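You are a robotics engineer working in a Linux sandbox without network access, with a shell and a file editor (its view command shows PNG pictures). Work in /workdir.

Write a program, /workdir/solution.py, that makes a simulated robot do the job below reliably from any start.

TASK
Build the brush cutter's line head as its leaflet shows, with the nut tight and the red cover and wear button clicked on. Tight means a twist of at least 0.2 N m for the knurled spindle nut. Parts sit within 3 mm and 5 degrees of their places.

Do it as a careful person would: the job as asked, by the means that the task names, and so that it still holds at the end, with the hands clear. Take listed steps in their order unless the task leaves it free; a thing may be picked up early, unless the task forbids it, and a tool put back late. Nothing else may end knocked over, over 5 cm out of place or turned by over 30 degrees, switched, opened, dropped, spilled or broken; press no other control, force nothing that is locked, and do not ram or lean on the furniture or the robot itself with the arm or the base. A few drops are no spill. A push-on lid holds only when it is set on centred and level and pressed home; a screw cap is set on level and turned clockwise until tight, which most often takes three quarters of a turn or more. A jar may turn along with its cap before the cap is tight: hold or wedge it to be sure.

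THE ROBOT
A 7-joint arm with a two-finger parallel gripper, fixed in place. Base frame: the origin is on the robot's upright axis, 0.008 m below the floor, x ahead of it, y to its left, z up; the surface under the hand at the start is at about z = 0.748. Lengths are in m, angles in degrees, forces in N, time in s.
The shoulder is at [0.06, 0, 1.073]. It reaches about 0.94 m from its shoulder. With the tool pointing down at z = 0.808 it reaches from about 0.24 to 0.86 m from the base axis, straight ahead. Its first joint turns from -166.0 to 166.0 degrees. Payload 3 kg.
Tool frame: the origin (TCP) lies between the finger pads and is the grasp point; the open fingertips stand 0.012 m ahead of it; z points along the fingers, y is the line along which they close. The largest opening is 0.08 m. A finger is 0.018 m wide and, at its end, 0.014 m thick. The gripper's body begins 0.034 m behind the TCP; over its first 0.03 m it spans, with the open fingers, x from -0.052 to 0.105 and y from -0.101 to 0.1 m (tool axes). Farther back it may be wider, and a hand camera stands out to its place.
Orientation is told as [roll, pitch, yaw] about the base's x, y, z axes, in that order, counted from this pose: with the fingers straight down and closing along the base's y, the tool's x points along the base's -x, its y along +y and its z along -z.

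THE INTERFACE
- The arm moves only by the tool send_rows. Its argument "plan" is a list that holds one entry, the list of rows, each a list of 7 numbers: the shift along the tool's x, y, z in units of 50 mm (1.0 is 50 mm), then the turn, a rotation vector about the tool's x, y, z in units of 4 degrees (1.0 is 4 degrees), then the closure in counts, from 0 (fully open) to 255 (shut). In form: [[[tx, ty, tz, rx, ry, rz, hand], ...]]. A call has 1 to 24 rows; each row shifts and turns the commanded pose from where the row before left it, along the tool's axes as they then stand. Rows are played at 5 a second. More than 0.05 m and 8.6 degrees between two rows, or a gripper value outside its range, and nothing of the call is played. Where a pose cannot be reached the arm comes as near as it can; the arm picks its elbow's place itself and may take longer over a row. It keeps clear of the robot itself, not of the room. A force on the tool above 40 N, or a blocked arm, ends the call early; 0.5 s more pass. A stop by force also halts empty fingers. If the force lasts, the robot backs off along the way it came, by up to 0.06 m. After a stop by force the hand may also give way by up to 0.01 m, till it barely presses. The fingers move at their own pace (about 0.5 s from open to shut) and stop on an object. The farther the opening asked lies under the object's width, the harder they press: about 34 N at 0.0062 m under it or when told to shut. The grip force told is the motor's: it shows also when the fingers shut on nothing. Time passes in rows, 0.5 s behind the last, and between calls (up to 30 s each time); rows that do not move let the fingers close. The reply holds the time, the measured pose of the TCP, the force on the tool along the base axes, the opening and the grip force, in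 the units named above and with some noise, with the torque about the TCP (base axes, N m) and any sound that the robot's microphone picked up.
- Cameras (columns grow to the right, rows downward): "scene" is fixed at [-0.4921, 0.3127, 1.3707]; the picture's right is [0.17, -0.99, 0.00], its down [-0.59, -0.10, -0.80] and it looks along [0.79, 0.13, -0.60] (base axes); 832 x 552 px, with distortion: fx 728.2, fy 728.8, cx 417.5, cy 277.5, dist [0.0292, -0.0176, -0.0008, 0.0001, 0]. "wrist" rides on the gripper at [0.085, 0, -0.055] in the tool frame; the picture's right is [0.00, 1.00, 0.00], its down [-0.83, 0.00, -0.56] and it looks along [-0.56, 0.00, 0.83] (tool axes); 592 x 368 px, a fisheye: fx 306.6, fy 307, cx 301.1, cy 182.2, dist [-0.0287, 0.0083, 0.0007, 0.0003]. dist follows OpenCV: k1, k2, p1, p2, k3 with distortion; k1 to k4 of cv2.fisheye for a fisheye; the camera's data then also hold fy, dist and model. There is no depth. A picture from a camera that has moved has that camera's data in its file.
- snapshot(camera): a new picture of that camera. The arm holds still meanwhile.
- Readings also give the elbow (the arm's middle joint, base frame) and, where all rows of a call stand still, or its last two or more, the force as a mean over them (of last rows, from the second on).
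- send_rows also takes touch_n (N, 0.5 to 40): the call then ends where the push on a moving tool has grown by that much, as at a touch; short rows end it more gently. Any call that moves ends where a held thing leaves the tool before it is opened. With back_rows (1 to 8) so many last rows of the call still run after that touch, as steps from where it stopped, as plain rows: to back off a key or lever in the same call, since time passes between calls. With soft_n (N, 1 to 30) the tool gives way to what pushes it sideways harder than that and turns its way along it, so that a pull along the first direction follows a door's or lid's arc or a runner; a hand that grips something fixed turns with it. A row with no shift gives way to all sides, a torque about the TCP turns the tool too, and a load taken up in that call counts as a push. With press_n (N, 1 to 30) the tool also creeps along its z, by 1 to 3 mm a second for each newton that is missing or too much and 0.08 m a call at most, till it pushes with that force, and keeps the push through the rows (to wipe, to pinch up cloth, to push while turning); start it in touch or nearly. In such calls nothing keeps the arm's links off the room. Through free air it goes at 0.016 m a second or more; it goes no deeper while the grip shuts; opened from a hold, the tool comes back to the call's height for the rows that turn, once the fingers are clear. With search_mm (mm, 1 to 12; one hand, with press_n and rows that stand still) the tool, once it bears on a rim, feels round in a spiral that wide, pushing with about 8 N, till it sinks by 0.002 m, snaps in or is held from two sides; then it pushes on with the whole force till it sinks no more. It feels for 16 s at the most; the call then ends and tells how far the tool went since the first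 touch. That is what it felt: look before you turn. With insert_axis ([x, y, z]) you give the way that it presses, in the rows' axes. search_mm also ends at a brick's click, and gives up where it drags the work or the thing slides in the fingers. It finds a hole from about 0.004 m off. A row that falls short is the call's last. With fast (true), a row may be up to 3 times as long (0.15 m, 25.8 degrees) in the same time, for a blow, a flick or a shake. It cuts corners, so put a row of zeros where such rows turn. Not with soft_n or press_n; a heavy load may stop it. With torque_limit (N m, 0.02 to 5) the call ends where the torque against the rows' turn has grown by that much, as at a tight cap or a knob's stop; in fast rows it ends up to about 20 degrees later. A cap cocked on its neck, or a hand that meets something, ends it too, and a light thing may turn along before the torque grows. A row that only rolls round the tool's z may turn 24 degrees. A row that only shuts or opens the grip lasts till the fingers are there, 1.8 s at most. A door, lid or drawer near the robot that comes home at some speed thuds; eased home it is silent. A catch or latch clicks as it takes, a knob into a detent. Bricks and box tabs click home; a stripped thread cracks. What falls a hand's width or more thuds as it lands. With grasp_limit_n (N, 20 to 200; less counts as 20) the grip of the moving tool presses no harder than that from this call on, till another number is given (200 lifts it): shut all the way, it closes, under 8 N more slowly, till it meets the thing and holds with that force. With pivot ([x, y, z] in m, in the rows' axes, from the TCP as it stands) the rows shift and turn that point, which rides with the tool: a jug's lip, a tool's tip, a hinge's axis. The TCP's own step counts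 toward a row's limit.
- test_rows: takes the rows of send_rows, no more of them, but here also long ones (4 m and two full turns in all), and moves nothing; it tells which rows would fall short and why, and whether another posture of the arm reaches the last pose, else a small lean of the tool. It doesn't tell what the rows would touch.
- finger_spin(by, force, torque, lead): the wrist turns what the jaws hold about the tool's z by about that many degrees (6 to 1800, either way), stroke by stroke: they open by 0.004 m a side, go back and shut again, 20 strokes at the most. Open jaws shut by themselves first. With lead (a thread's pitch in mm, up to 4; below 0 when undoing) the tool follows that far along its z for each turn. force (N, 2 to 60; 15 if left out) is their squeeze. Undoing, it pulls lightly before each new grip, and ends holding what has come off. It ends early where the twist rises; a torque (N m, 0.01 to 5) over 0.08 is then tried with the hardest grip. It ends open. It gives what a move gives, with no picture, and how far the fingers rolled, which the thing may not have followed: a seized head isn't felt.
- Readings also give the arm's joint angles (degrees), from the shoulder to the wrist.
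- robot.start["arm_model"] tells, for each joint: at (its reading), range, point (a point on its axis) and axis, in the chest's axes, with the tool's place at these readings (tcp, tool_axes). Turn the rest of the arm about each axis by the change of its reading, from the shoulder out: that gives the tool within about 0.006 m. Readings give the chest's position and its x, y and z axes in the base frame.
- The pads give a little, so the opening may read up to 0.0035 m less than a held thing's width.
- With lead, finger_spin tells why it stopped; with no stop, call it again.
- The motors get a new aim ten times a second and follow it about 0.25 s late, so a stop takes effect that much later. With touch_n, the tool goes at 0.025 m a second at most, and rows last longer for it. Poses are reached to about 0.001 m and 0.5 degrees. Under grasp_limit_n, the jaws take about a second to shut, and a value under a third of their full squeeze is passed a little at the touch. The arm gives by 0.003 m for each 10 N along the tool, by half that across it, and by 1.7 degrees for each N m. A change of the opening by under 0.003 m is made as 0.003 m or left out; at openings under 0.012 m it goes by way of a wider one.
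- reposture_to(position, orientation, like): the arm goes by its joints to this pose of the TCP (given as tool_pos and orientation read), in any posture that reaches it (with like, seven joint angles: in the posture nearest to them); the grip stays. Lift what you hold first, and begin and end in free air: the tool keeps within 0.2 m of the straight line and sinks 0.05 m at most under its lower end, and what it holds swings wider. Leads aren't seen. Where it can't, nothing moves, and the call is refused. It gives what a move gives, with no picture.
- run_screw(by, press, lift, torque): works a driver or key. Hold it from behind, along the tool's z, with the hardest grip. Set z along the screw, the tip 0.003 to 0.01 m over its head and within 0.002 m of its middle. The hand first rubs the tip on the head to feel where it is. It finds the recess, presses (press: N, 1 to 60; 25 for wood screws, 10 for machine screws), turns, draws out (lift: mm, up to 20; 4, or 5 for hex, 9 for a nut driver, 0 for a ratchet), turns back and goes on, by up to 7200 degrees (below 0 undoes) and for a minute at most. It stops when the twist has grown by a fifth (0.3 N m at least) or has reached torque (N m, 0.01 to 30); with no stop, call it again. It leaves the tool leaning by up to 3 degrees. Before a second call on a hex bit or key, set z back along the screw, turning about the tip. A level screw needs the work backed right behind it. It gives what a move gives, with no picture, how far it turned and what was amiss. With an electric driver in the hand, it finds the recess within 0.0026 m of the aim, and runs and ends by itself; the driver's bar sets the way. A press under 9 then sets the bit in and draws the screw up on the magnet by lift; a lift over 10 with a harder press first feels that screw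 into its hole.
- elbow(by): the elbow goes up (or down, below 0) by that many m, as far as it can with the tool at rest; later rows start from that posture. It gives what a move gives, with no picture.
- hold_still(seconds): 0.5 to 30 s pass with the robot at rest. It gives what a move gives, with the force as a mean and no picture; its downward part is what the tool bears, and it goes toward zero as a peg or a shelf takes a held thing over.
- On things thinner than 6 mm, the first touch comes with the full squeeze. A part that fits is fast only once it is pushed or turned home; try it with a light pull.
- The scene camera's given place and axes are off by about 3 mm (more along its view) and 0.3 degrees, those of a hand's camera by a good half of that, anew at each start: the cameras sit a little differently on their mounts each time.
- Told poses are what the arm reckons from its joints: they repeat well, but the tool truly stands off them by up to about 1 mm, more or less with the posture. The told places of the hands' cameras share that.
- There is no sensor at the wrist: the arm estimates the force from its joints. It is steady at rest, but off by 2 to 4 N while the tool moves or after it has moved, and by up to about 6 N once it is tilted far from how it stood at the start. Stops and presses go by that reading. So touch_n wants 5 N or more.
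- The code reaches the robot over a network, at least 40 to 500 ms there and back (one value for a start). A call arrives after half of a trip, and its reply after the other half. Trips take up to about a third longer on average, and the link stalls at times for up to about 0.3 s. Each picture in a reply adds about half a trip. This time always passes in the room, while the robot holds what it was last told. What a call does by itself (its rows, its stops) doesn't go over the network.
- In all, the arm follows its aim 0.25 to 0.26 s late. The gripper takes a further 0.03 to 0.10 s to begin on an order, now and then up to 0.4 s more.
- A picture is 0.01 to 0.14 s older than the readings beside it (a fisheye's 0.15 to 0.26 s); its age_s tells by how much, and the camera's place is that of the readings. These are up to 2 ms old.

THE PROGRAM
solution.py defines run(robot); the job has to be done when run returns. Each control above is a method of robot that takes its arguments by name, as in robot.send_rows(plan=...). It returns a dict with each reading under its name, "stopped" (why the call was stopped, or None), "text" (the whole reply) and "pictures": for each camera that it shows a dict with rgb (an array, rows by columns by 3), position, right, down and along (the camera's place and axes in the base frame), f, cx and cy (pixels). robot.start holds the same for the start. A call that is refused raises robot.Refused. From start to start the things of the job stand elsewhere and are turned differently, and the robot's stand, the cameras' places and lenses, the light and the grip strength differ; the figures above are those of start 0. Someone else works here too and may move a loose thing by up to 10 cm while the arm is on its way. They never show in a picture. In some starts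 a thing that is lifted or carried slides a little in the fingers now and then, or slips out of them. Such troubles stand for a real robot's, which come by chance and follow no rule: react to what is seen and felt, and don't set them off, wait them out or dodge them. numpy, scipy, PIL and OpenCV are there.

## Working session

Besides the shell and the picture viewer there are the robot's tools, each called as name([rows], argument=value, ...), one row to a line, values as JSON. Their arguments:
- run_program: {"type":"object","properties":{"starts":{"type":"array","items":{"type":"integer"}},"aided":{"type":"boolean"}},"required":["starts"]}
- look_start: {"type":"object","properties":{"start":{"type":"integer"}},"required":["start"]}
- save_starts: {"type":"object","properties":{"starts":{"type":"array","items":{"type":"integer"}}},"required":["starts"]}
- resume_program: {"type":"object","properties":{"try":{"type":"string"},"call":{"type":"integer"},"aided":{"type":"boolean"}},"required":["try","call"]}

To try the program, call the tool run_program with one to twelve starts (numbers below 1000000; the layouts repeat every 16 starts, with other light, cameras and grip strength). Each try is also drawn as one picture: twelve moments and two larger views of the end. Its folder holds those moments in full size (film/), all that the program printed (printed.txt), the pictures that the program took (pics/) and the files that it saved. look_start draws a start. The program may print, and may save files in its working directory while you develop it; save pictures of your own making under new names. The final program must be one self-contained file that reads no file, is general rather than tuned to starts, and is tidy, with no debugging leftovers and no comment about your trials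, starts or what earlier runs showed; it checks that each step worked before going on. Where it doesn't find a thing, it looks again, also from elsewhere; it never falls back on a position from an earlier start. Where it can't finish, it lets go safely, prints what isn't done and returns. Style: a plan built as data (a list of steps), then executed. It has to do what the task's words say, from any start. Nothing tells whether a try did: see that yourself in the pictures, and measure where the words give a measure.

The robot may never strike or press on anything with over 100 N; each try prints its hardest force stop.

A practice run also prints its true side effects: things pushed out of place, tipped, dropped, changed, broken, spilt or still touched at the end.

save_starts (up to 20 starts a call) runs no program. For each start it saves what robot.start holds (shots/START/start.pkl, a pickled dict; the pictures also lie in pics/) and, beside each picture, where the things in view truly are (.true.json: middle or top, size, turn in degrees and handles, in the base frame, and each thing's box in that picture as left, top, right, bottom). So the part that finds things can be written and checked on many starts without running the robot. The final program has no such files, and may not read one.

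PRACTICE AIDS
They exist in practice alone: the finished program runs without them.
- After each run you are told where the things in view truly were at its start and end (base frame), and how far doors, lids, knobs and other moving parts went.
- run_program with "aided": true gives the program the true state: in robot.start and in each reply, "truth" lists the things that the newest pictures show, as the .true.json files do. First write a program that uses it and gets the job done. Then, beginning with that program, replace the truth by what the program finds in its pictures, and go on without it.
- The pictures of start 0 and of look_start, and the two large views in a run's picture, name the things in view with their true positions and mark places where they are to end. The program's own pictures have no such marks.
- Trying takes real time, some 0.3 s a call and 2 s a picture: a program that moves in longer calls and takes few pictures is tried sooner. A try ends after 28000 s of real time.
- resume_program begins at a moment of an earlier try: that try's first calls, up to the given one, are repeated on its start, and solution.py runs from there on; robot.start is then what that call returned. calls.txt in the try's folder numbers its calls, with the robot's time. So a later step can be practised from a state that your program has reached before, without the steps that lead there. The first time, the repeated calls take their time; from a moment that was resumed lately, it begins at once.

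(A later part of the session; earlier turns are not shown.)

```bash
cd /workdir && cat src/00_head.py src/10_shapes.py src/15_dims.py
```

```text
"""Builds the brush cutter's line head on its gear head, in the leaflet's order.

Lengths are in mm and angles in degrees; the robot's metres are converted at the interface.
"""
from dataclasses import dataclass, replace
from itertools import takewhile

import cv2
import numpy as np
from scipy import ndimage
from scipy.spatial import KDTree
from scipy.spatial.transform import Rotation

UP = np.array([0.0, 0.0, 1.0])
NO_POINTS = np.zeros((0, 3))


class Trouble(Exception):
    """A step did not go as it should."""


def turn(vector):
    """Rotation matrix of a rotation vector given in degrees."""
    return cv2.Rodrigues(np.radians(np.asarray(vector, float)))[0]


def turn_of(matrix):
    """Rotation vector, in degrees, of a rotation matrix."""
    return Rotation.from_matrix(matrix).as_rotvec(degrees=True)


def wrap(angle, period=360.0):
    return (angle + period / 2) % period - period / 2


def heading(vector):
    return float(np.degrees(np.arctan2(vector[1], vector[0])))


def length(vector):
    return float(np.linalg.norm(vector))


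class Pose:
    """A rigid placement: rotation R and position p."""

    def __init__(self, p=(0, 0, 0), R=None):
        self.p = np.array(p, float)
        self.R = np.eye(3) if R is None else np.array(R, float)

    @staticmethod
    def upright(p, yaw=0.0):
        return Pose(p, turn(UP * yaw))

    def __matmul__(self, other):
        return Pose(self.apply(other.p), self.R @ other.R)

    def apply(self, points):
        return np.asarray(points, float) @ self.R.T + self.p

    def local(self, points):
        return (np.asarray(points, float) - self.p) @ self.R

    def inverse(self):
        return Pose(-self.p @ self.R, self.R.T)

    def shifted(self, shift):
        return Pose(self.p + shift, self.R)

    def nudged(self, step):
        """Shifted by step[:3] and turned about its own origin by step[3:], both in the outer axes."""
        return Pose(self.p + step[:3], turn(step[3:]) @ self.R)

    @property
    def yaw(self):
        return heading(self.R[:, 0])

    @property
    def tilt(self):
        return float(np.degrees(np.arccos(np.clip(self.R[2, 2], -1, 1))))

    @property
    def tipped(self):
        return self.tilt > 30


# ---------------------------------------------------------------- shapes

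@dataclass
class Prism:
    """An upright disc from z0 to z1, trimmed to |x| <= hx and |y| <= hy. It is added or cut away."""
    z0: float
    z1: float
    r: float = 999.0
    hx: float = 999.0
    hy: float = 999.0
    x: float = 0.0
    y: float = 0.0
    taper: float = 0.0
    cut: bool = False
    edges: str = "top foot side"

    def radius(self, z):
        return self.r - self.taper * (z - self.z0) / (self.z1 - self.z0)

    def holds(self, q):
        x, y, z = q[..., 0] - self.x, q[..., 1] - self.y, q[..., 2]
        return ((z >= self.z0) & (z <= self.z1) & (np.abs(x) <= self.hx) & (np.abs(y) <= self.hy)
                & (x * x + y * y <= self.radius(z) ** 2))

    def outline(self, z, spacing):
        """Points and tangents of the cross section at height z."""
        r = self.radius(z)
        a = np.linspace(0, 2 * np.pi, 4 * int(max(4, np.pi * r / 2 / spacing)), endpoint=False)
        points, tangents = [np.c_[r * np.cos(a), r * np.sin(a)]], [np.c_[-np.sin(a), np.cos(a)]]
        for across, along, axis in ((self.hx, self.hy, np.array([0.0, 1.0])), (self.hy, self.hx, np.array([1.0, 0.0]))):
            if across < r:
                reach = min(along, np.sqrt(r * r - across * across)) - 0.6
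                run = np.linspace(-reach, reach, int(2 * reach / spacing) + 2)
                for side in (-across, across):
                    points.append(run[:, None] * axis + side * axis[::-1])
                    tangents.append(np.tile(axis, (len(run), 1)))
        points, tangents = np.vstack(points), np.vstack(tangents)
        keep = (np.abs(points) <= (self.hx, self.hy)).all(axis=1)
        count = keep.sum()
        return np.c_[points[keep] + (self.x, self.y), np.full(count, z)], np.c_[tangents[keep], np.zeros(count)]

    def uprights(self, eye, spacing):
        """Points on the upright edges seen from eye: a box's corners or a cylinder's flanks."""
        if self.r > np.hypot(self.hx, self.hy):
            feet = np.array([(sx * self.hx, sy * self.hy) for sx in (-1, 1) for sy in (-1, 1)])
        else:
            sight = eye[:2] - (self.x, self.y)
            if self.taper or length(sight) < 1.1 * self.r:
                return NO_POINTS
            a = np.arctan2(sight[1], sight[0]) + np.arccos(self.r / length(sight)) * np.array([-1, 1])
            feet = self.r * np.c_[np.cos(a), np.sin(a)]
            feet = feet[(np.abs(feet) <= (self.hx, self.hy)).all(axis=1)]
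        heights = np.arange(self.z0 + 1, self.z1 - 0.9, spacing)
        return np.array([(x + self.x, y + self.y, z) for x, y in feet for z in heights]).reshape(-1, 3)


class Shape:
    """A solid made of prisms, with the edges that a camera can see on it. Tipped over, it may look like another."""

    def __init__(self, prisms, spacing=2.0, keyed=False, marks=(), when_tipped=None):
        self.prisms, self.spacing, self.keyed, self.when_tipped = prisms, spacing, keyed, when_tipped or self
        rims = [p.outline(z, spacing) for p in prisms for z, word in ((p.z0, "foot"), (p.z1, "top")) if word in p.edges]
        points, tangents = (np.vstack(column) for column in zip(*rims))
        keep = self.on_crease(points, tangents)
        self.points, self.tangents = (np.vstack(column) for column in zip((points[keep], tangents[keep]), *marks))
        self.rims = np.vstack([p.outline(z, spacing)[0] for p in prisms if not p.cut for z in (p.z0, p.z1)])
        self.bounds = np.array([self.rims.min(axis=0), self.rims.max(axis=0)])
        self.height = self.bounds[1, 2]
        self.radius = float(np.linalg.norm(self.rims[:, :2], axis=1).max())

    def middle(self, pose):
        return pose.apply(UP * self.height / 2)

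    def lowest(self, pose):
        return float(pose.apply(self.rims)[:, 2].min())

    def resting(self, place, axes):
        """The pose in which the shape, turned that way, has its middle over the place and touches its level."""
        turned = Pose(R=axes)
        return turned.shifted(place - (*self.middle(turned)[:2], self.lowest(turned)))

    def holds(self, q):
        inside = np.zeros(q.shape[:-1], bool)
        for prism in self.prisms:
            inside = inside & ~prism.holds(q) if prism.cut else inside | prism.holds(q)
        return inside

    def filled_around(self, points, tangents):
        """How many of twelve probes round each edge point lie in the solid."""
        first = np.cross(tangents, (0.0, 0.001, 1.0))
        first /= np.linalg.norm(first, axis=1, keepdims=True)
        a = np.radians(np.arange(15, 360, 30))[:, None, None]
        return self.holds(points + 0.3 * (np.cos(a) * first + np.sin(a) * np.cross(tangents, first))).sum(axis=0)

    def on_crease(self, points, tangents):
        return ~np.isin(self.filled_around(points, tangents), (0, 6, 12))

    def hides(self, points, eye):
        """Whether the solid stands between each point and the eye."""
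        rays = eye - points + 1e-9
        lengths = np.linalg.norm(rays, axis=1)
        rays /= lengths[:, None]
        bounds = (self.bounds[:, None] - points) / rays
        enter, leave = np.maximum(bounds.min(axis=0).max(axis=1), 0.7), np.minimum(bounds.max(axis=0).min(axis=1), lengths)
        hidden = enter < leave
        steps = np.linspace(enter[hidden], leave[hidden], 40)[..., None]
        hidden[hidden] = self.holds((points[hidden] + steps * rays[hidden]).astype(np.float32)).any(axis=0)
        return hidden

    def edges_from(self, eye):
        """Points and tangents of the edges in sight of eye, all in the shape's own frame."""
        sides = np.vstack([NO_POINTS] + [p.uprights(eye, self.spacing) for p in self.prisms if "side" in p.edges])
        along = np.tile(UP, (len(sides), 1))
        real = ~np.isin(self.filled_around(sides, along), (0, 12))
        points, tangents = np.vstack([self.points, sides[real]]), np.vstack([self.tangents, along[real]])
        seen = ~self.hides(points, eye)
        return points[seen], tangents[seen]


def hole(z0, z1, edges="top foot", **size):
    return Prism(z0, z1, cut=True, edges=edges, **size)


def bore_mark(x, z, r):
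    """Points and tangents of a circle on the face at x."""
    a = np.radians(np.arange(0, 360, 10))
    return np.c_[np.full(len(a), x), r * np.cos(a), z + r * np.sin(a)], np.c_[0 * a, -np.sin(a), np.cos(a)]


GEAR_HEAD = Shape(
    [Prism(0, 6, hx=55.8, hy=69.6, y=29, edges="top foot"),
     Prism(6, 41, hx=25.1, hy=11, y=82, edges="top"),
     Prism(6, 46, hx=19, hy=36, y=36, edges=""),
     Prism(6, 44, r=24.6, edges="side"),
     Prism(44, 50, r=19.9, edges="top"),
     Prism(50, 53, r=10.1, edges="top"),
     Prism(53, 69, r=6.8, hy=5),
     Prism(69, 80.4, r=3.8, edges="top side")]
    + [Prism(6, 10.8, r=4.6, x=x, y=y, edges="top") for x in (-45, 45) for y in (-30.3, 87.5)],
    keyed=True)
LEAFLET = Shape([Prism(-2, 0, hx=210, hy=149, y=149, edges="top")], spacing=8, keyed=True)
LEAFLET_SLOPE = Pose(R=turn((60, 0, 0)))
CUP = Shape([Prism(0, 11.6, r=28.9), hole(2.2, 11.6, r=26.2, edges="top"), hole(0, 2.2, r=12, edges="top")])
PLATE = Shape([Prism(0, 11.4, r=21.9), hole(0, 11.4, r=7.4, hy=5.4, edges="top")], spacing=1.0, keyed=True)
HOUSING = Shape(
    [Prism(0, 36, r=48.8, hx=45.8), hole(3.8, 36, r=45.6, hx=42.7), hole(0, 3.8, r=7.5, hy=5.6)]
    + [hole(16.5, 36, hx=1.6, hy=6.2, x=x, edges="top foot side") for x in (-44.25, 44.25)],
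    keyed=True)
NUT = Shape([Prism(0, 15.6, r=12.5), Prism(15.6, 20.8, r=7.3)], spacing=1.2)
EYELET = Shape(
    [Prism(0, 18.4, hx=2.6, hy=5.5, edges="top foot")] + [Prism(0, 18.4, hx=1.2, hy=8.4, x=x) for x in (-3.7, 3.7)],
    spacing=1.0, keyed=True, marks=[bore_mark(x, 9.5, 2.7) for x in (-4.9, 4.9)])
COILS = Shape([Prism(0, 20.2, r=10.5), hole(0, 20.2, r=8.5)], spacing=1.2,
              marks=[Prism(0, 20.2, r=10.5).outline(z, 1.2) for z in range(2, 19, 2)])
SPRING = Shape([Prism(0, 1, r=9.5, edges=""), Prism(1, 20.2, r=10.5), hole(0, 20.2, r=8.5, edges="top")], spacing=1.2,
               when_tipped=COILS)
SPOOL = Shape([Prism(0, 2.2, r=32.1), Prism(2.2, 25.5, r=29.5), Prism(25.5, 27.8, r=32.1), Prism(27.8, 37.5, r=18),
               hole(0, 37.5, r=13.8, edges="top")])
KNOB = Shape([Prism(0, 2.7, r=25), Prism(2.7, 26.3, r=21.4), Prism(26.3, 28, r=21.4, taper=1.7, edges="top"),
              hole(21.5, 28, r=9.3)])
COVER = Shape([Prism(0, 5.3, r=42, edges=""), Prism(5.3, 7.7, r=50), Prism(7.7, 19.6, r=26.1),
               hole(0, 19.6, r=22.2, edges="top")])
BUTTON = Shape([Prism(0, 6, r=8.5, edges=""), Prism(6, 11.5, r=17), Prism(11.5, 15, r=17, taper=3.5, edges="top")],
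               spacing=1.2)
SPINDLE_TOP = 81.0

# Colours against the bench top, as the lowest and highest lightness, warmth and greenness.
STEEL = ((-0.8, -0.4, -0.15), (0.9, 0.12, 0.08))
WHITE = ((-0.1, -0.4, -0.15), (0.9, 0.1, 0.08))
BLACK = ((-2.5, -0.6, -0.2), (-0.3, -0.05, 0.05))
BRASS = ((-1.0, 0.25, 0.03), (0.6, 1.3, 0.4))
YELLOW = ((-0.8, 0.5, 0.12), (0.4, 2.5, 1.0))
RED = ((-1.0, 0.3, -1.5), (0.2, 2.0, -0.3))

STANDING, ON_SIDE, ON_END, UPSIDE_DOWN = (0, 0, 0), (0, 90, 0), (90, 0, 0), (0, 180, 0)


@dataclass(frozen=True, eq=False)
class Part:
    """A loose part. The fingers take it where it is `width` wide, with their tips `tips` above its foot.

    `lies` lists, as rotation vectors, how it may lie after a fall. `least_match` tells how well it has to
    match the pictures to count as seen: standing, and tipped over.
    """
    name: str
    shape: Shape
    colour: tuple
    width: float
    tips: float
    lies: tuple
    least_match: tuple = (0.45, 0.4)

    def margin(self, score, pose):
        return score - self.least_match[pose.tipped]


GRASS_CUP = Part("grass cup", CUP, STEEL, 57, 2, (UPSIDE_DOWN, ON_SIDE))
DRIVE_PLATE = Part("drive plate", PLATE, BRASS, 43.5, 5, (ON_SIDE,), (0.55, 0.45))
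SPOOL_HOUSING = Part("spool housing", HOUSING, BLACK, 4, 16, (UPSIDE_DOWN, ON_END))
SPINDLE_NUT = Part("spindle nut", NUT, BLACK, 25, 6, (UPSIDE_DOWN, ON_SIDE, (0, 135, 0)))
FIRST_EYELET = Part("first eyelet", EYELET, STEEL, 10, 4, (ON_SIDE, ON_END), (0.38, 0.33))
SECOND_EYELET = Part("second eyelet", EYELET, STEEL, 10, 4, (ON_SIDE, ON_END), (0.38, 0.33))
BUMP_SPRING = Part("bump spring", SPRING, STEEL, 21.5, 5, (ON_SIDE,), (0.38, 0.25))
LINE_SPOOL = Part("line spool", SPOOL, WHITE, 35.5, 29.5, (UPSIDE_DOWN, ON_SIDE))
BUMP_KNOB = Part("bump knob", KNOB, YELLOW, 42.5, 10, (UPSIDE_DOWN, (0, 99, 0)))
SPOOL_COVER = Part("spool cover", COVER, RED, 53, 9.3, (UPSIDE_DOWN,))
WEAR_BUTTON = Part("wear button", BUTTON, STEEL, 33, 4, (UPSIDE_DOWN, ON_SIDE))
PLAINEST_FIRST = (SPOOL_COVER, SPOOL_HOUSING, LINE_SPOOL, BUMP_KNOB, DRIVE_PLATE, GRASS_CUP, SPINDLE_NUT,
                  WEAR_BUTTON, BUMP_SPRING, FIRST_EYELET, SECOND_EYELET)
```

```bash
cd /workdir && cat src/20_vision.py src/30_find.py
```

```text
# ---------------------------------------------------------------- seeing

def sample(image, uv):
    """Bilinear values of an image at pixel positions of any array shape."""
    grid = uv.reshape(-1, uv.shape[-2], 2).astype(np.float32)
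    values = cv2.remap(image, grid, None, cv2.INTER_LINEAR, borderMode=cv2.BORDER_REPLICATE)
    return values.reshape(uv.shape[:-1] + image.shape[2:])


def unscreened(points, eye, screens):
    """Which of the points none of the (shape, pose) pairs hides from the eye."""
    free = np.ones(len(points), bool)
    for screen, place in screens:
        free &= ~screen.hides(place.local(points), place.local(eye))
    return free


class View:
    """One picture with its camera. `screens` are (shape, pose) pairs that may hide what is sought."""

    def __init__(self, picture, mount=None, screens=()):
        self.picture, self.screens = picture, list(screens)
        self.rgb = np.ascontiguousarray(picture["rgb"], np.uint8)
        axes = np.array([picture["right"], picture["down"], picture["along"]], float).T
        self.told = Pose(1000 * np.array(picture["position"]), Rotation.from_matrix(axes).as_matrix())
        self.remount(np.zeros(6) if mount is None else mount)
        r, g, b = cv2.split(np.log(cv2.GaussianBlur(self.rgb.astype(np.float32), (0, 0), 0.7) + 25))
        self.tone = cv2.merge([(r + g + b) / 3, 1.2 * (r - b), 1.2 * (g - (r + b) / 2)])
        self.fields = {}

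    def remount(self, mount):
        self.pose = self.told @ Pose().nudged(mount)

    def project(self, points, pose=None):
        q = (pose or self.pose).local(points)
        lens, k = self.picture, self.picture["dist"]
        x, y, z = q[..., 0], q[..., 1], q[..., 2]
        if lens["model"] == "fisheye":
            r = np.hypot(x, y) + 1e-9
            angle = np.arctan2(r, z)
            scale = angle * np.polyval([k[3], k[2], k[1], k[0], 1], angle * angle) / r
            u, v = x * scale, y * scale
        else:
            x, y = np.clip(x / np.maximum(z, 1), -1, 1), np.clip(y / np.maximum(z, 1), -1, 1)
            r2 = x * x + y * y
            scale = np.polyval([k[4], k[1], k[0], 1], r2)
            u = x * scale + 2 * k[2] * x * y + k[3] * (r2 + 2 * x * x)
            v = y * scale + 2 * k[3] * x * y + k[2] * (r2 + 2 * y * y)
        return np.stack([lens["cx"] + lens["f"] * u, lens["cy"] + lens["fy"] * v], axis=-1)

    def onto_level(self, uv, z):
        """Where the ray through a pixel meets the level z."""
        lens = self.picture
        matrix = np.array([[lens["f"], 0, lens["cx"]], [0, lens["fy"], lens["cy"]], [0, 0, 1]])
        undistort = cv2.fisheye.undistortPoints if lens["model"] == "fisheye" else cv2.undistortPoints
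        flat = undistort(np.array([[uv]], float), matrix, np.array(lens["dist"], float))
        ray = self.pose.R @ np.append(flat.ravel(), 1)
        return self.pose.p + ray * (z - self.pose.p[2]) / min(ray[2], -1e-3)

    def shows(self, uv, margin=4):
        rows, columns = self.rgb.shape[:2]
        u, v = uv[..., 0], uv[..., 1]
        inside = (u > margin) & (v > margin) & (u < columns - 1 - margin) & (v < rows - 1 - margin)
        if self.picture["model"] == "fisheye":
            inside &= np.hypot(u - self.picture["cx"], v - self.picture["cy"]) < 0.51 * columns
        return inside

    def sees(self, points):
        return self.shows(self.project(points), 10) & unscreened(points, self.pose.p, self.screens)

    def busyness(self):
        """From 0 on the plain bench top to 1 on sharp detail."""
        energy = sum((cv2.Sobel(self.tone, cv2.CV_32F, dx, 1 - dx, ksize=5, scale=1 / 128) ** 2).sum(axis=2) for dx in (0, 1))
        return energy / (energy + 12 * np.median(energy) + 2e-4)

    def colour_of(self, middle, radius):
        """Colour of a thing against the bench top round it."""
        a = np.radians(np.arange(0, 360, 6))
        around = sample(self.tone, self.project(middle + (radius + 25) * np.c_[np.cos(a), np.sin(a), 0 * a]))
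        lighter = around[around[:, 0] >= np.percentile(around[:, 0], 30)]
        return np.median(sample(self.tone, self.project(middle + grid(0.8 * radius, radius / 8))), axis=0) - np.median(lighter, axis=0)

    def field(self, blur):
        """Edge direction at each pixel as a doubled-angle vector whose length is near 1 on a clear edge."""
        if blur not in self.fields:
            tone = cv2.GaussianBlur(self.tone, (0, 0), blur)
            gx, gy = (cv2.Sobel(tone, cv2.CV_32F, dx, 1 - dx, scale=0.125) for dx in (1, 0))
            xx, yy, xy = (gx * gx).sum(axis=2), (gy * gy).sum(axis=2), (gx * gy).sum(axis=2)
            energy = xx + yy
            level = 0.5 * energy + cv2.GaussianBlur(energy, (0, 0), 2.5 + blur) + 6 * np.median(energy) + 1e-4
            self.fields[blur] = cv2.merge([(xx - yy) / level, 2 * xy / level])
        return self.fields[blur]

    def edges(self, shape, pose):
        """The edges in sight: points in the shape's frame, their pixels and their normals in the picture."""
        points, tangents = (shape.when_tipped if pose.tipped else shape).edges_from(pose.local(self.pose.p))
        world = pose.apply(points)
        uv = self.project(world)
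        along = self.project(pose.apply(points + 0.1 * tangents)) - uv
        size = np.linalg.norm(along, axis=1)
        keep = self.shows(uv) & (size > 0.03 * self.picture["f"] / length(pose.p - self.pose.p))
        keep[keep] = unscreened(world[keep], self.pose.p, self.screens)
        along = along[keep] / size[keep, None]
        return points[keep], uv[keep], np.c_[-along[:, 1], along[:, 0]]

    def agreement(self, uv, normals, blur):
        """How well the picture's edges run as the normals say, per point, from -1 to 1."""
        doubled = np.c_[normals[:, 0] ** 2 - normals[:, 1] ** 2, 2 * normals[:, 0] * normals[:, 1]]
        return (sample(self.field(blur), uv) * doubled.astype(np.float32)).sum(axis=-1)

    def nearest_edges(self, uv, normals, reach):
        """Distance in pixels, along each normal, to the likeliest edge, and a weight for it."""
        steps = np.arange(-reach - 1.0, reach + 1.01, 0.5)
        line = uv[:, None] + steps[None, :, None] * normals[:, None]
        aside = normals[:, None, ::-1] * (1, -1)
        profile = sum(sample(self.tone, line + k * aside) for k in (-1, 0, 1)) / 3
        slope = np.linalg.norm(profile[:, 2:] - profile[:, :-2], axis=2)
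        left, mid, right = slope[:, :-2], slope[:, 1:-1], slope[:, 2:]
        steps = steps[2:-2]
        merit = np.sqrt(mid) * ((mid >= left) & (mid > right)) * np.exp(-(steps / reach) ** 2)
        at = (np.arange(len(uv)), merit.argmax(axis=1))
        between = 0.25 * (right[at] - left[at]) / np.maximum(2 * mid[at] - left[at] - right[at], 1e-6)
        weight = (merit[at] > 0) * mid[at] ** 2 / (mid[at] ** 2 + 0.04 ** 2)
        return steps[at[1]] + np.clip(between, -0.25, 0.25), weight


def match(shape, pose, views, blur=0.6):
    """Mean agreement of the shape's edges with the pictures: about 0 for chance, over 0.4 for a good fit."""
    found = [view.agreement(uv, normals, blur) for view in views
             for _, uv, normals in [view.edges(shape, pose)] if len(uv)]
    return float(sum(map(np.sum, found)) / max(sum(map(len, found)), 40))


def weakest_match(shape, pose, view):
    """The match in the direction in which it is poorest; a mere straight line gets about 0."""
    _, uv, normals = view.edges(shape, pose)
    agreement = view.agreement(uv, normals, 0.6) if len(uv) else 0
    return float(np.linalg.eigvals(np.linalg.solve(normals.T @ normals + np.eye(2), normals.T * agreement @ normals)).real.min())


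def sweep(shape, poses, views, shifts, blur):
    """The best of all given poses under all given shifts, with its mean agreement."""
    best = (-1.0, poses[0])
    for pose in poses:
        total, count = np.zeros(len(shifts)), 0
        for view in views:
            points, uv, normals = view.edges(shape, pose)
            if len(uv):
                thin = slice(None, None, 1 + len(uv) // 200)
                world = pose.apply(points[thin])
                rates = np.stack([view.project(world + axis) - uv[thin] for axis in np.eye(3)])
                total += view.agreement(uv[thin] + np.tensordot(shifts, rates, 1), normals[thin], blur).sum(axis=1)
                count += len(world)
        if count and total.max() / count > best[0]:
            best = (total.max() / count, pose.shifted(shifts[total.argmax()]))
    return best


def grid(reach, step, first=(1, 0, 0), second=(0, 1, 0)):
    """Shifts that fill a disc in the plane of two directions."""
    run = np.arange(-int(reach / step), int(reach / step) + 1) * step
    a, b = (v.ravel() for v in np.meshgrid(run, run))
    keep = np.hypot(a, b) <= reach + 1e-6
    return np.outer(a[keep], first) + np.outer(b[keep], second)


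def edge_equations(shape, pose, view, reach):
    """Weighted linear equations for a nudge of the pose (first six columns) and of the camera (last six)."""
    points, uv, normals = view.edges(shape, pose)
    if not len(uv):
        return np.zeros((0, 12)), np.zeros(0), np.zeros(0)
    offsets, weights = view.nearest_edges(uv, normals, reach)
    moved = [view.project(pose.nudged(step).apply(points)) for step in 0.01 * np.eye(6)]
    moved += [view.project(pose.apply(points), view.pose @ Pose().nudged(step)) for step in 0.01 * np.eye(6)]
    return ((np.array(moved) - uv) * normals).sum(axis=2).T / 0.01, offsets, weights


def robust_solve(rates, offsets, weights, reach, spread, drift):
    """Least squares that discounts outliers; each unknown, with its drift so far, is held to its spread."""
    answer, prior = np.zeros(rates.shape[1]), 1 / np.asarray(spread, float) ** 2
    for scale in (reach, reach / 2, reach / 3, reach / 3):
        trust = weights / (1 + ((offsets - rates @ answer) / scale) ** 2) ** 2
        answer = np.linalg.solve((rates.T * trust) @ rates + np.diag(prior), (rates.T * trust) @ offsets - prior * drift)
    return answer


def refine(shape, pose, views, spread, axes=np.eye(3), reaches=(4, 3, 2, 2)):
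    """Fits the pose to the pictures. `spread` tells how free it is along and about the given axes."""
    basis, drift = np.kron(np.eye(2), axes), np.zeros(6)
    for reach in reaches:
        rates, offsets, weights = (np.concatenate(c) for c in zip(*(edge_equations(shape, pose, v, reach) for v in views)))
        step = robust_solve(rates[:, :6] @ basis, offsets, weights, reach, spread, drift)
        pose, drift = pose.nudged(basis @ step), drift + step
    return pose


# ---------------------------------------------------------------- finding

FIXED = 1e-3
ON_BENCH = (10, 10, FIXED, FIXED, FIXED, 10)
LEVEL = (10, 10, 10, FIXED, FIXED, 10)


def find_gear_head(view, level):
    """The best fit of the gear head to any green patch of the picture, if the bench is at about that level."""
    r, g, b = cv2.split(cv2.GaussianBlur(view.rgb, (0, 0), 1.5).astype(np.float32))
    green = cv2.morphologyEx(((g > 1.2 * r + 5) & (g > 1.1 * b)).astype(np.uint8), cv2.MORPH_CLOSE, np.ones((5, 5)))
    patches = cv2.findContours(green, cv2.RETR_EXTERNAL, cv2.CHAIN_APPROX_SIMPLE)[0]
    best = (0.0, None)
    for patch in sorted(patches, key=cv2.contourArea, reverse=True)[:4]:
        middle = view.onto_level(cv2.minAreaRect(patch)[0], level + 8) - 8 * UP
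        if cv2.contourArea(patch) < 200 or length(middle[:2]) > 1000:
            continue
        guesses = [Pose.upright(middle, yaw) @ Pose((0, -29, 0)) for yaw in range(0, 360, 5)]
        pose = refine(GEAR_HEAD, sweep(GEAR_HEAD, guesses, [view], grid(36, 2.5), 1.3)[1], [view], ON_BENCH)
        best = max(best, (match(GEAR_HEAD, pose, [view]), pose), key=lambda fit: fit[0])
    return best


def find_leaflet(views, head):
    """Fit of the leaflet's card, which leans back behind the gear head; the origin is the middle of its foot."""
    guesses = [head @ Pose.upright((x, 170, 0), yaw) @ LEAFLET_SLOPE for x in (-60, 30, 120) for yaw in range(-30, 31, 2)]
    pose = sweep(LEAFLET, guesses, views, grid(80, 4), 1.8)[1]
    guesses = [pose.nudged(np.r_[0, 0, 0, UP * yaw]) for yaw in np.arange(-3, 3.1, 0.5)]
    pose = refine(LEAFLET, sweep(LEAFLET, guesses, views, grid(16, 1.5), 1.3)[1], views, LEVEL)
    return match(LEAFLET, pose, views, 1.3), pose


def calibrate(views, head, mount, height_spread, reaches):
    """Fits the gear head's pose and the error of the wrist camera's mount together."""
    spread = (10, 10, height_spread, FIXED, FIXED, 5, 1, 1, 1.5, 0.1, 0.1, 0.1)
    for view in views:
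        view.remount(mount)
    for reach in reaches:
        rates, offsets, weights = (np.concatenate(c) for c in zip(*(edge_equations(GEAR_HEAD, head, v, reach) for v in views)))
        step = robust_solve(rates, offsets, weights, reach, spread, np.r_[np.zeros(6), mount])
        head, mount = head.nudged(step[:6]), mount + step[6:]
        for view in views:
            view.remount(mount)
    return head, mount


def nearest_views(views, point, count=2):
    """The closest views that have the point in plain sight."""
    around = point + grid(10, 10)
    return sorted((v for v in views if v.sees(around).all()), key=lambda v: length(v.pose.p - point))[:count]


class Chart:
    """A map of the bench top, made from some views, that tells where there is any detail."""
    CELL = 3.0

    def __init__(self, views, frame, low, high):
        self.views = views
        x, y = np.meshgrid(*(np.arange(a, b, self.CELL) for a, b in zip(low, high)))
        self.places = frame.apply(np.stack([x, y, 0 * x], axis=-1))
        points = self.places + 12 * UP
        total, weights = np.zeros(x.shape), np.full(x.shape, 1e-3)
        for view in views:
            weight = view.sees(points.reshape(-1, 3)).reshape(x.shape) * (300 / np.linalg.norm(points - view.pose.p, axis=2)) ** 4
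            total, weights = total + weight * sample(view.busyness(), view.project(points)), weights + weight
        self.detail = (total / weights).astype(np.float32)

    def spots(self, radius, room):
        """Places where a blob of about that radius stands out, each with its strength from 0 to 1; the strongest first.

        `room` gives the distance of points from the things that are known already.
        """
        size = 0.7 * (radius + 4) / self.CELL
        unknown = room(self.places.reshape(-1, 3) + 3 * UP).reshape(self.detail.shape) > 3
        xx, yy, xy = (ndimage.gaussian_filter(self.detail * unknown, size, order, mode="nearest") for order in ((0, 2), (2, 0), (1, 1)))
        strength = -6 * size ** 2 * ((xx + yy) / 2 + np.hypot((xx - yy) / 2, xy))
        peaks = (strength == ndimage.maximum_filter(strength, int(size) + 2)) & (strength > 0.1)
        return sorted(zip(self.places[peaks], np.minimum(strength[peaks], 1)), key=lambda spot: -spot[1])

    def crowded(self):
        """The places that are taken up by something."""
        return self.places[cv2.GaussianBlur(self.detail, (0, 0), 3) > 0.5]


def fit_resting(shape, lie, place, views, reach):
    """Fits a shape that lies as the rotation vector says, in any direction, within reach of a place."""
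    pixel = length(views[0].pose.p - place) / views[0].picture["f"]
    yaws = range(0, 180, 15) if shape is EYELET or lie[1] % 180 == lie[0] == 0 else range(0, 360, 15)
    plainly_round = shape is not EYELET and len(yaws) == 12
    for guesses, shifts, blur in (((0,) if plainly_round else yaws, grid(reach, max(1.3 * pixel, reach / 22)), 1.0),
                                  ((0,) if plainly_round and not shape.keyed else yaws, grid(3 * pixel, 0.6 * pixel), 0.6)):
        pose = sweep(shape, [shape.resting(place, turn(UP * yaw) @ turn(lie)) for yaw in guesses], views, shifts, blur)[1]
        place = np.array([*shape.middle(pose)[:2], place[2]])
    return refine(shape, pose, views, ON_BENCH, reaches=(3, 2, 2, 2))


def has_colour(part, pose, view):
    colour = view.colour_of(pose.apply(0.6 * part.shape.height * UP), part.shape.radius)
    return bool(np.all((colour > part.colour[0]) & (colour < part.colour[1])))


def find_part(part, lies, chart, room):
    """Fits of the part at the chart's spots, as (score, pose), the likeliest first."""
    fits, shape = [], part.shape
    for place, strength in chart.spots(shape.radius, room)[:16]:
        views = nearest_views(chart.views, place + 10 * UP)
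        if views:
            poses = [fit_resting(shape, lie, place, views, 0.9 * shape.radius + 2) for lie in lies]
            score, pose = max(((match(shape, pose, views), pose) for pose in poses), key=lambda fit: fit[0])
            if room(shape.middle(pose)[None])[0] > 0.5 * shape.radius - 2 and (pose.tipped or has_colour(part, pose, views[0])):
                fits.append((score * (strength if shape.radius < 12 else 1), pose))
    return sorted((fit for fit in fits if fit[0] > 0.25 * part.least_match[fit[1].tipped]), key=lambda fit: -fit[0])


def fit_near(shape, pose, views, shifts, spread, turns):
    """Fits a shape that lies as the pose says, but for one of the shifts and, if that would show, of the turns."""
    turns = turns if shape.keyed or 10 < pose.tilt < 170 else (0,)
    guesses = [pose.nudged(np.r_[0, 0, 0, UP * yaw]) for yaw in turns]
    guesses = [guess.shifted(shape.middle(pose) - shape.middle(guess)) for guess in guesses]
    pose = refine(shape, sweep(shape, guesses, views, shifts, 1.0)[1], views, spread)
    return match(shape, pose, views), pose


def strict_match(shape, pose, views):
    """The match after a small refit to each view, which has to hold for edges of all directions."""
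    refits = [(fit_near(shape, pose, [view], grid(2, 0.4), ON_BENCH, range(-6, 7, 3)), view) for view in views]
    return np.mean([(score, 3 * weakest_match(shape, refit, view)) for (score, refit), view in refits], axis=0).min()


def stacked(shifts, heights):
    return np.vstack([shifts + height * UP for height in heights])
```

```bash
cd /workdir && cat src/40_arm.py src/50_room.py src/60_job.py
```

```text
# ---------------------------------------------------------------- the arm

FINGERS_DOWN = np.diag([-1.0, 1.0, -1.0])
FINGERTIP = 12.0
WIDEST = 80.0
CAMERA_AT = np.array([85.0, 0.0, -55.0])
CAMERA_ALONG = np.array([-0.56, 0.0, 0.828])
GIVE_PER_NEWTON = 0.33


def tool_axes(yaw, lean=0.0):
    """Fingers down with the camera facing along yaw; a lean swings the fingers that way too."""
    return turn(UP * yaw) @ turn((0, -lean, 0)) @ FINGERS_DOWN


def swing_and_yaw(axes):
    """Splits the tool's axes into a yaw and the level rotation vector that then leans it."""
    normal = np.cross(-UP, axes[:, 2])
    swing = normal * np.degrees(np.arctan2(length(normal), -axes[2, 2])) / max(length(normal), 1e-9)
    return swing, Pose(R=turn(-swing) @ axes @ FINGERS_DOWN).yaw


def fingers(gap):
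    """The two fingers in the tool's frame."""
    return Shape([prism for side in (-1, 1) for prism in (
        Prism(-8, FINGERTIP + 0.5, hx=10, hy=8, y=side * (gap / 2 + 7.5)),
        Prism(-20, -8, hx=10, hy=10, y=side * (gap / 2 + 13)),
        Prism(-40, -20, hx=12, hy=16, y=side * (gap / 2 + 15)))], spacing=20)


def lattice(xs, ys, zs):
    return np.stack(np.meshgrid(xs, ys, zs), axis=-1).reshape(-1, 3)


HAND_BODY = np.vstack(
    [lattice(xs, np.linspace(-102, 102, 30), z) for xs, z in (((-16, -5, 5, 16), -35), ((-19, 19), (-50, -70, -95)))]
    + [lattice(x, (-16, -8, 0, 8, 16), z) for x, z in (((-30, -41), -46), (-52, (-46, -59, -72, -85)))]
    + [lattice(x, (-13, -4, 4, 13), z) for x, z in ((55, -78), (74, -69), (82, -61), (91, -53), (98, -62), (106, -73))]
    + [lattice((-25, 25), (-104, 104), -140)]
    + [(r * np.cos(a), r * np.sin(a), z) for r, z in ((47, -110), (55, -165), (70, -230)) for a in np.radians(range(0, 360, 15))])

WRIST_JOINT = np.vstack([lattice(x + 68 * np.cos(a), np.arange(-60, 136, 15), z + 68 * np.sin(a))
                         for x, z in ((0, 0), (-70, 15)) for a in np.radians(range(-180, 61, 20))])


def hand_points(gap):
    """Points on the outside of fingers, gripper, camera and wrist, in the tool's frame."""
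    profile = ((0, 12), (5, 12), (10, 12), (14, 12), (15, 4), (16, -5), (18, -12), (21, -18), (24, -24), (27, -30))
    return np.vstack([HAND_BODY] + [lattice((-9, -3, 3, 9), (gap / 2 + y, -gap / 2 - y), z) for y, z in profile])


class Arm:
    """Moves the tool between poses, and keeps track of both the commanded pose (aim) and the measured one."""

    def __init__(self, robot):
        self.robot = robot
        model = robot.start["arm_model"]
        joints, tcp, last_axis = 1000 * np.array(model["point"]), 1000 * np.array(model["tcp"]), np.array(model["axis"][6])
        self.shoulder = 1000 * np.array(robot.start["chest position"]) + joints[1]
        self.stretch = length(joints[3] - joints[1]) + length(joints[5] - joints[3])
        self.tool_length = float((tcp - joints[5]) @ last_axis)
        self.wrist_offset = length(np.cross(tcp - joints[5], last_axis))
        self.twist_range = (15 - model["range"][6][1], -15 - model["range"][6][0])
        self.clicked = False
        self.read(robot.start)
        self.aim, self.opening = self.pose, WIDEST

    def read(self, reply):
        self.reply = reply
        axes = Rotation.from_euler("xyz", reply["orientation"], degrees=True).as_matrix() @ FINGERS_DOWN
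        self.pose = Pose(1000 * np.array(reply["tool_pos"]), axes)
        self.gap = 1000 * reply["finger_gap"]
        self.force = np.array(reply.get("mean force", reply["force"]))
        self.clicked |= any("heard" in line and ("click" in line or "snap" in line) for line in reply["text"].splitlines())

    def outward(self, point):
        return heading(point - self.shoulder)

    def twist(self, pose):
        """The tool's yaw against the outward direction, which the last joint has to make up."""
        middle = np.mean(self.twist_range)
        return wrap(swing_and_yaw(pose.R)[1] - self.outward(pose.p) - middle) + middle

    def wrist(self, pose):
        """The middle of the joint at the forearm's end, which stands off the tool's axis toward the shoulder."""
        along = pose.R[:, 2]
        back = pose.p - self.tool_length * along
        inward = self.shoulder - back - along * ((self.shoulder - back) @ along)
        return back + self.wrist_offset * inward / length(inward)

    def outline(self, poses, carried):
        """Points on what the tool carries and on the forearm's end, with the tool in each of the poses."""
        return np.vstack([pose.apply(carried) for pose in poses]
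                         + [Pose.upright(self.wrist(pose), self.outward(pose.p)).apply(WRIST_JOINT) for pose in poses if pose.tilt < 175])

    def spare_reach(self, pose):
        return self.stretch - length(self.wrist(pose) - self.shoulder)

    def strain(self, pose):
        """By how many degrees the tool leans outward farther than the wrist bends without the elbow's help."""
        out = (pose.p - self.shoulder)[:2]
        return max(np.degrees(np.arcsin(pose.R[:2, 2] @ out / length(out))) - (length(out) - 270) / 8, 0)

    def reaches(self, pose, strain=0.0):
        return (self.spare_reach(pose) > 4 and self.strain(pose) <= strain
                and self.twist_range[0] <= self.twist(pose) <= self.twist_range[1])

    def between(self, start, end, step):
        """Poses on the straight way from start to end, each within a row of the one before."""
        (swing0, yaw0), (swing1, _) = swing_and_yaw(start.R), swing_and_yaw(end.R)
        yaw_by = self.twist(end) - self.twist(start) + wrap(self.outward(end.p) - self.outward(start.p))
        count = int(np.ceil(max(length(end.p - start.p) / step, np.hypot(yaw_by, length(swing1 - swing0)) / 7.5, 1)))
        return [Pose(start.p + t * (end.p - start.p), turn(swing0 + t * (swing1 - swing0)) @ tool_axes(yaw0 + t * yaw_by))
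                for t in np.arange(1, count + 1) / count]

    def rows(self, poses):
        steps = [a.inverse() @ b for a, b in zip([self.aim, *poses], poses)]
        closure = round(255 * (1 - self.opening / WIDEST))
        return [[*(step.p / 50).tolist(), *(turn_of(step.R) / 4).tolist(), closure] for step in steps]

    def way(self, stations, step):
        return [pose for a, b in zip([self.aim, *stations], stations) for pose in self.between(a, b, step)]

    def can_follow(self, *stations):
        """Asks the robot whether its joints allow the way through these poses."""
        poses = self.way(stations, 60)
        return "fall short" not in self.robot.test_rows(plan=[self.rows(poses[::-1 - len(poses) // 24][::-1])])["text"]

    def play(self, poses, **options):
        """Sends the poses as rows. Returns why the robot stopped early, or None."""
        for first in range(0, len(poses), 24):
            batch = poses[first:first + 24]
            self.read(self.robot.send_rows(plan=[self.rows(batch)], **options))
            self.aim, stopped = batch[-1], self.reply["stopped"]
            if stopped or "press_n" in options:
                self.recover_aim()
            if stopped and "left the tool" in stopped:
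                raise Trouble("it slipped out of the fingers")
            if stopped:
                return stopped
        return None

    def recover_aim(self):
        """Works out the commanded pose after a call that changed it by itself."""
        if "now the measured one" in self.reply["text"]:
            self.aim = self.pose
            return
        near = length((self.aim.p - self.pose.p)[:2]) < 1.2
        level = self.pose.p[2] - GIVE_PER_NEWTON * max(self.force[2] - 2, 0)
        aligned = length(turn_of(self.aim.R.T @ self.pose.R)) < 2
        self.aim = Pose([*(self.aim if near else self.pose).p[:2], level], (self.aim if aligned else self.pose).R)

    def move(self, *stations, step=45.0):
        """Moves through free air by way of the given poses. Returns whether it got there."""
        poses = self.way(stations, step)
        stopped = self.play(poses + poses[-1:])
        miss = np.r_[self.pose.p - self.aim.p, turn_of(self.pose.R @ self.aim.R.T)]
        self.aim = self.aim.nudged(miss * (0.3 if length(miss) < 1.5 else 1))
        if stopped:
            raise Trouble("the arm met something on its way")
        return length(miss) < 3

    def feel(self, shift, force=6.0, step=1.5):
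        """Moves straight until the tool meets something. Returns whether it did."""
        poses = self.between(self.aim, self.aim.shifted(shift), step)
        return bool(self.play(poses[:-24], touch_n=force) or self.play(poses[-24:], touch_n=force))

    def roll(self, angle, step=24.0):
        """Turns the tool about its own axis, clockwise as seen along the fingers."""
        count = int(np.ceil(abs(angle) / step))
        if self.play([self.aim @ Pose(R=turn(UP * angle * k / count)) for k in range(1, count + 1)]):
            raise Trouble("the hand was stopped as it turned")

    def open_to(self, opening):
        self.opening = float(np.clip(opening, 0, WIDEST))
        self.play([self.aim])


# ---------------------------------------------------------------- the bench

WORK_AREA = ((-400, -280), (450, 320))
WALL_BEHIND = 380.0


def box_distance(points, low, high):
    beyond = np.maximum(np.array(low) - points, points - np.array(high))
    return np.linalg.norm(np.maximum(beyond, 0), axis=-1) + np.minimum(beyond.max(axis=-1), 0)


def ring_distance(points, middle, inner, outer, top):
    radial = np.linalg.norm(points[:, :2] - middle[:2], axis=1)
    return box_distance(np.c_[radial, points[:, 2]], (inner, 0), (outer, top))


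def part_distance(points, shape, pose):
    """Distances to the upright cylinder round a part; the standing housing counts as hollow."""
    outline, middle = pose.apply(shape.rims), shape.middle(pose)
    radius, top = np.linalg.norm((outline - middle)[:, :2], axis=1).max(), outline[:, 2].max()
    if shape is HOUSING and pose.tilt < 5:
        return np.minimum(ring_distance(points, middle, radius - 3, radius, top), ring_distance(points, middle, -radius, radius, pose.p[2]))
    return ring_distance(points, middle, -radius, radius, top)


class Bench:
    """What is known of the things on the bench, and how much room they leave."""

    def __init__(self):
        self.head = None
        self.leaflet = None
        self.fitted = {}
        self.last_seen = {}
        self.forget_loose()

    def forget_loose(self):
        self.loose, self.clutter = {}, KDTree(np.zeros((0, 2)))

    @property
    def level(self):
        return self.head.p[2]

    def in_work_area(self, point):
        return box_distance(self.head.local(point)[:2], *WORK_AREA) < 0

    def inner_places(self):
        """A grid of places in front of the leaflet, well within the area on which the parts are laid out."""
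        return self.head.apply(lattice(range(-240, 241, 20), range(-160, 81, 20), 0))

    def parts(self, without=None):
        return [(part.shape, pose) for part, pose in (self.loose | self.fitted).items() if part is not without]

    def screens(self, without=None):
        """What may hide a part from the camera."""
        return [(GEAR_HEAD, self.head), (LEAFLET, self.leaflet), *self.parts(without)]

    def known_distances(self, points, without=None):
        """How far each point is from the nearest of leaflet, wall behind it, gear head and parts."""
        on_head = self.head.local(points)
        stand = self.leaflet @ LEAFLET_SLOPE.inverse()
        distances = [np.maximum(box_distance(stand.local(points), (-210, 0, -50), (210, 195, 262)), self.leaflet.local(points)[:, 2]) - 5,
                     WALL_BEHIND - on_head[:, 1],
                     box_distance(on_head, (-56, -41, 0), (56, 99, 6)),
                     box_distance(np.abs(on_head - (0, 28.6, 0)), (40, 54, 0), (50, 64, 11)),
                     box_distance(on_head, (-25, 0, 0), (25, 102, 47)),
                     ring_distance(points, self.head.p, -25, 25, self.level + 50),
                     ring_distance(points, self.head.p, -8, 8, self.level + GEAR_HEAD.height)]
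        distances += [part_distance(points, shape, pose) for shape, pose in self.parts(without)]
        return np.min(distances, axis=0)

    def distances(self, points, without=None):
        """How far each point is from the nearest thing of any kind."""
        beside = np.minimum(self.clutter.query(points[:, :2])[0], 999)
        return np.minimum(self.known_distances(points, without), box_distance(np.c_[beside, points[:, 2] - self.level], (-3, 0), (3, 40)))

    def room(self, points, without=None):
        return float(self.distances(points, without).min())

    def note_clutter(self, places):
        """Keeps those of the places that no known thing accounts for, to stay clear of them."""
        self.clutter = KDTree(np.vstack([self.clutter.data, places[self.distances(places + 3 * UP) > 25, :2]]))

    def note_part(self, part, pose):
        """Keeps a part that was found, in place of the clutter that it may have been taken for."""
        places = self.clutter.data
        self.clutter = KDTree(places[np.linalg.norm(places - part.shape.middle(pose)[:2], axis=1) > part.shape.radius + 25])
        self.loose[part] = pose


# ---------------------------------------------------------------- getting about and looking

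NOMINAL_LEVEL = 745.0
FARTHEST_REACH = 920.0
SURVEY_POINTS = ((-230, 130), (-230, -110), (0, -130), (220, -130), (220, 60), (0, 80))


class Scout:
    """The arm and its cameras at the bench."""

    def __init__(self, robot):
        self.robot, self.arm, self.bench = robot, Arm(robot), Bench()
        self.mount = np.zeros(6)
        self.load = NO_POINTS

    def snapshot(self, screens=()):
        picture = self.robot.snapshot(camera="wrist")["pictures"]["wrist"]
        return View(picture, self.mount, [(fingers(self.arm.gap), self.arm.pose), *screens])

    def room_along(self, poses, body, without=None):
        return self.bench.room(self.arm.outline(poses, body), without)

    def travel(self, target):
        """Goes up, across and down to the target, by the shortest of a few ways that keep clear of everything."""
        arm, bench, start = self.arm, self.bench, self.arm.aim
        body = np.vstack([hand_points(max(arm.gap, arm.opening)), self.load])
        wanted = min(15, self.room_along([start, target], body) - 1)
        backs = [np.zeros(3)] + [-distance * bench.head.R[:, 1] for distance in (80, 160)]
        ways = []
        for rise in (0, 30, 60, 100, 160, 240):
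            height = max(start.p[2], target.p[2]) + rise
            over = [pose.shifted(UP * (height - pose.p[2])) for pose in (start, target)]
            for back in backs:
                detour = [pose.shifted(back) for pose in over if bench.head.local(pose.p)[1] > 20 and back.any()]
                stations = [start] + [self.within_reach(pose) for pose in (over[0], *detour, over[1])] + [target]
                legs = [(a, b) for a, b in zip(stations, stations[1:]) if length(a.p - b.p) + length(a.R - b.R) > 1e-3]
                room = self.room_along([start] + [p for a, b in legs for p in arm.between(a, b, 12)], body)
                ways.append((max(wanted - room, 0), sum(length(a.p - b.p) for a, b in legs), [b for _, b in legs]))
            if min(way[0] for way in ways) == 0:
                break
        lack, _, stations = min(ways, key=lambda way: way[:2])
        if lack > 10:
            raise Trouble("there is no clear way for the hand")
        return arm.move(*stations, target, step=30 if len(self.load) else 45)

    def within_reach(self, pose):
        """The pose, drawn in toward the shoulder as far as it has to be."""
        inward = turn(UP * self.arm.outward(pose.p)) @ (-2, 0, 0)
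        for _ in range(150):
            if self.arm.spare_reach(pose) > 4:
                break
            pose = pose.shifted(inward)
        return pose

    def look_at(self, point, distance, yaw=0.0, screens=(), wanted=NO_POINTS):
        """A wrist picture of the point from about that distance, facing as nearly by yaw off outward as there is room for.

        If possible, the screens hide none of the wanted points.
        """
        arm = self.arm
        body, options = hand_points(max(arm.gap, arm.opening)), []
        for farther in (0, 40, 100):
            for lean in (0, 12, 24):
                for aside in range(-180, 180, 15):
                    axes = tool_axes(arm.outward(point) + yaw + aside, lean)
                    ideal = Pose(point - axes @ (CAMERA_AT + (distance + farther) * CAMERA_ALONG), axes)
                    pose = self.within_reach(ideal)
                    hidden = (~unscreened(wanted, pose.apply(CAMERA_AT), screens)).sum() if len(wanted) else 0
                    options.append((abs(aside) + 3 * lean + 2 * farther + 2 * length(pose.p - ideal.p) + 25 * hidden, pose))
        for _, pose in sorted(options, key=lambda option: option[0]):
            if arm.reaches(pose) and self.room_along([pose], body) > 15:
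                self.travel(pose)
                return self.snapshot(screens)
        raise Trouble("there is no room to take a look")

    def sight_gear_head(self):
        """Finds the gear head and the leaflet roughly, from afar."""
        for view in self.distant_views():
            score, head = find_gear_head(view, NOMINAL_LEVEL)
            if score > 0.35:
                self.bench.head, self.bench.leaflet = head, find_leaflet([view], head)[1]
                return
        raise Trouble("the gear head is not in sight")

    def distant_views(self):
        """The scene camera's pictures, then the wrist camera's from along an arc at the starting height."""
        yield View(self.robot.start["pictures"]["scene"])
        yield self.snapshot()
        first = self.arm.outward(self.arm.pose.p)
        for yaw in np.clip(first + np.array([0, -35, -70, -35, 0, 35, 70]), -150, 150):
            place = self.arm.shoulder + turn(UP * yaw) @ (420, 0, 0)
            self.arm.move(Pose([*place[:2], self.arm.aim.p[2]], tool_axes(yaw)))
            yield self.snapshot()
            yield View(self.robot.snapshot(camera="scene")["pictures"]["scene"])

    def measure_gear_head(self):
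        """Looks at the spindle from four sides and touches its top; this also calibrates the wrist camera."""
        arm, bench = self.arm, self.bench
        view = self.look_at(bench.head.apply((0, 20, 30)), 260)
        guesses = [bench.head.nudged(np.r_[UP * dz, UP * yaw]) for dz in range(-24, 25, 4) for yaw in (-3, 0, 3)]
        head = refine(GEAR_HEAD, sweep(GEAR_HEAD, guesses, [view], grid(45, 2), 1.3)[1], [view], LEVEL)
        if match(GEAR_HEAD, head, [view]) < 0.35:
            raise Trouble("the gear head is not where it seemed to be")
        bench.leaflet, bench.head = bench.leaflet.shifted(head.p - bench.head.p), head
        views = [view] + [self.look_at(head.apply(UP * 60), 145, yaw) for yaw in (180, 90, -90, 0)]
        head, mount = calibrate(views, head, self.mount, 10, (14, 12, 10, 8, 6, 4, 3, 2, 2))
        outward = arm.outward(head.p)
        arm.opening = 0
        arm.move(Pose(head.apply(UP * (SPINDLE_TOP + FINGERTIP + 14)), tool_axes(outward)))
        if not arm.feel(-24 * UP, step=1):
            raise Trouble("the spindle's top was not felt")
        rise = arm.pose.p[2] - FINGERTIP - SPINDLE_TOP - head.p[2]
        head = head.shifted(rise * UP)
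        mount[:3] += rise * UP @ view.told.R
        arm.move(arm.aim.shifted(10 * UP))
        arm.open_to(WIDEST)
        for yaw in (-90, 0, 180, 90):
            arm.move(Pose(head.apply(UP * SPINDLE_TOP), tool_axes(outward + yaw)))
            views.append(self.snapshot())
        head, mount = calibrate(views, head, mount, FIXED, (6, 4, 3, 2, 2, 2))
        if min(match(GEAR_HEAD, head, [view]) for view in views) < 0.3:
            raise Trouble("the views of the gear head do not agree")
        bench.head, self.mount = head, mount

    def chart_bench(self):
        """Looks over the whole work area."""
        bench = self.bench
        views = [self.look_at(bench.head.apply((x, y, 0)), 290, screens=bench.screens()) for x, y in SURVEY_POINTS]
        return Chart(views, bench.head, *WORK_AREA)

    def chart_around(self, point):
        """Looks over the bench round a point, from three sides."""
        place = np.array([*point[:2], self.bench.level])
        views = [self.look_at(place, 270, yaw, self.bench.screens()) for yaw in (-70, 70, 0)]
        return Chart(views, Pose(place), (-170, -170), (170, 170))

    def survey(self):
        """Finds the parts on the bench, and whatever else stands there."""
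        bench = self.bench
        bench.forget_loose()
        chart = self.chart_bench()
        bench.leaflet = find_leaflet([View(view.picture, self.mount, view.screens[:2]) for view in chart.views], bench.head)[1]
        for part in PLAINEST_FIRST:
            if part not in bench.fitted:
                self.identify(part, chart, [STANDING])
        bench.note_clutter(chart.crowded())

    def identify(self, part, chart, lies):
        """Picks the part out on the chart, with a closer look where there is doubt. Returns whether it is there."""
        bench, best = self.bench, (0.0, None)
        fits = [(score, pose) for score, pose in find_part(part, lies, chart, bench.known_distances)
                if bench.in_work_area(pose.p) and length((pose.p - self.arm.shoulder)[:2]) < FARTHEST_REACH]
        for score, pose in fits[:6]:
            if score < 0.55 or pose.tipped or part.shape is EYELET:
                score, pose = self.examine(part, part.shape.middle(pose))
            best = max(best, (part.margin(score, pose), pose), key=lambda fit: fit[0])
            if best[0] > 0.03:
                break
        if best[1]:
            bench.note_part(part, best[1])
        return part in bench.loose

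    def examine(self, part, point):
        """How the part, standing or tipped, would best fit what lies at the point, seen closely from two sides."""
        shape, place = part.shape, np.array([*point[:2], self.bench.level])
        views = [self.look_at(point, 130 + shape.radius, yaw, self.bench.screens(), place + 3 * UP + grid(10, 5)) for yaw in (-40, 40)]
        poses = [fit_resting(shape, lie, place, views, 10) for lie in (STANDING, *part.lies)]
        return max(((strict_match(shape, pose, views), pose) for pose in poses), key=lambda fit: fit[0])

    def locate(self, part):
        """The part's pose. If that is not known, it is sought round its last known place, then all over the bench."""
        bench, lies = self.bench, [STANDING, *part.lies]
        if part not in bench.loose and part in bench.last_seen:
            self.identify(part, self.chart_around(bench.last_seen[part]), lies)
        if part not in bench.loose and not self.identify(part, self.chart_bench(), lies):
            raise Trouble("it is nowhere to be seen")
        return bench.loose[part]
```

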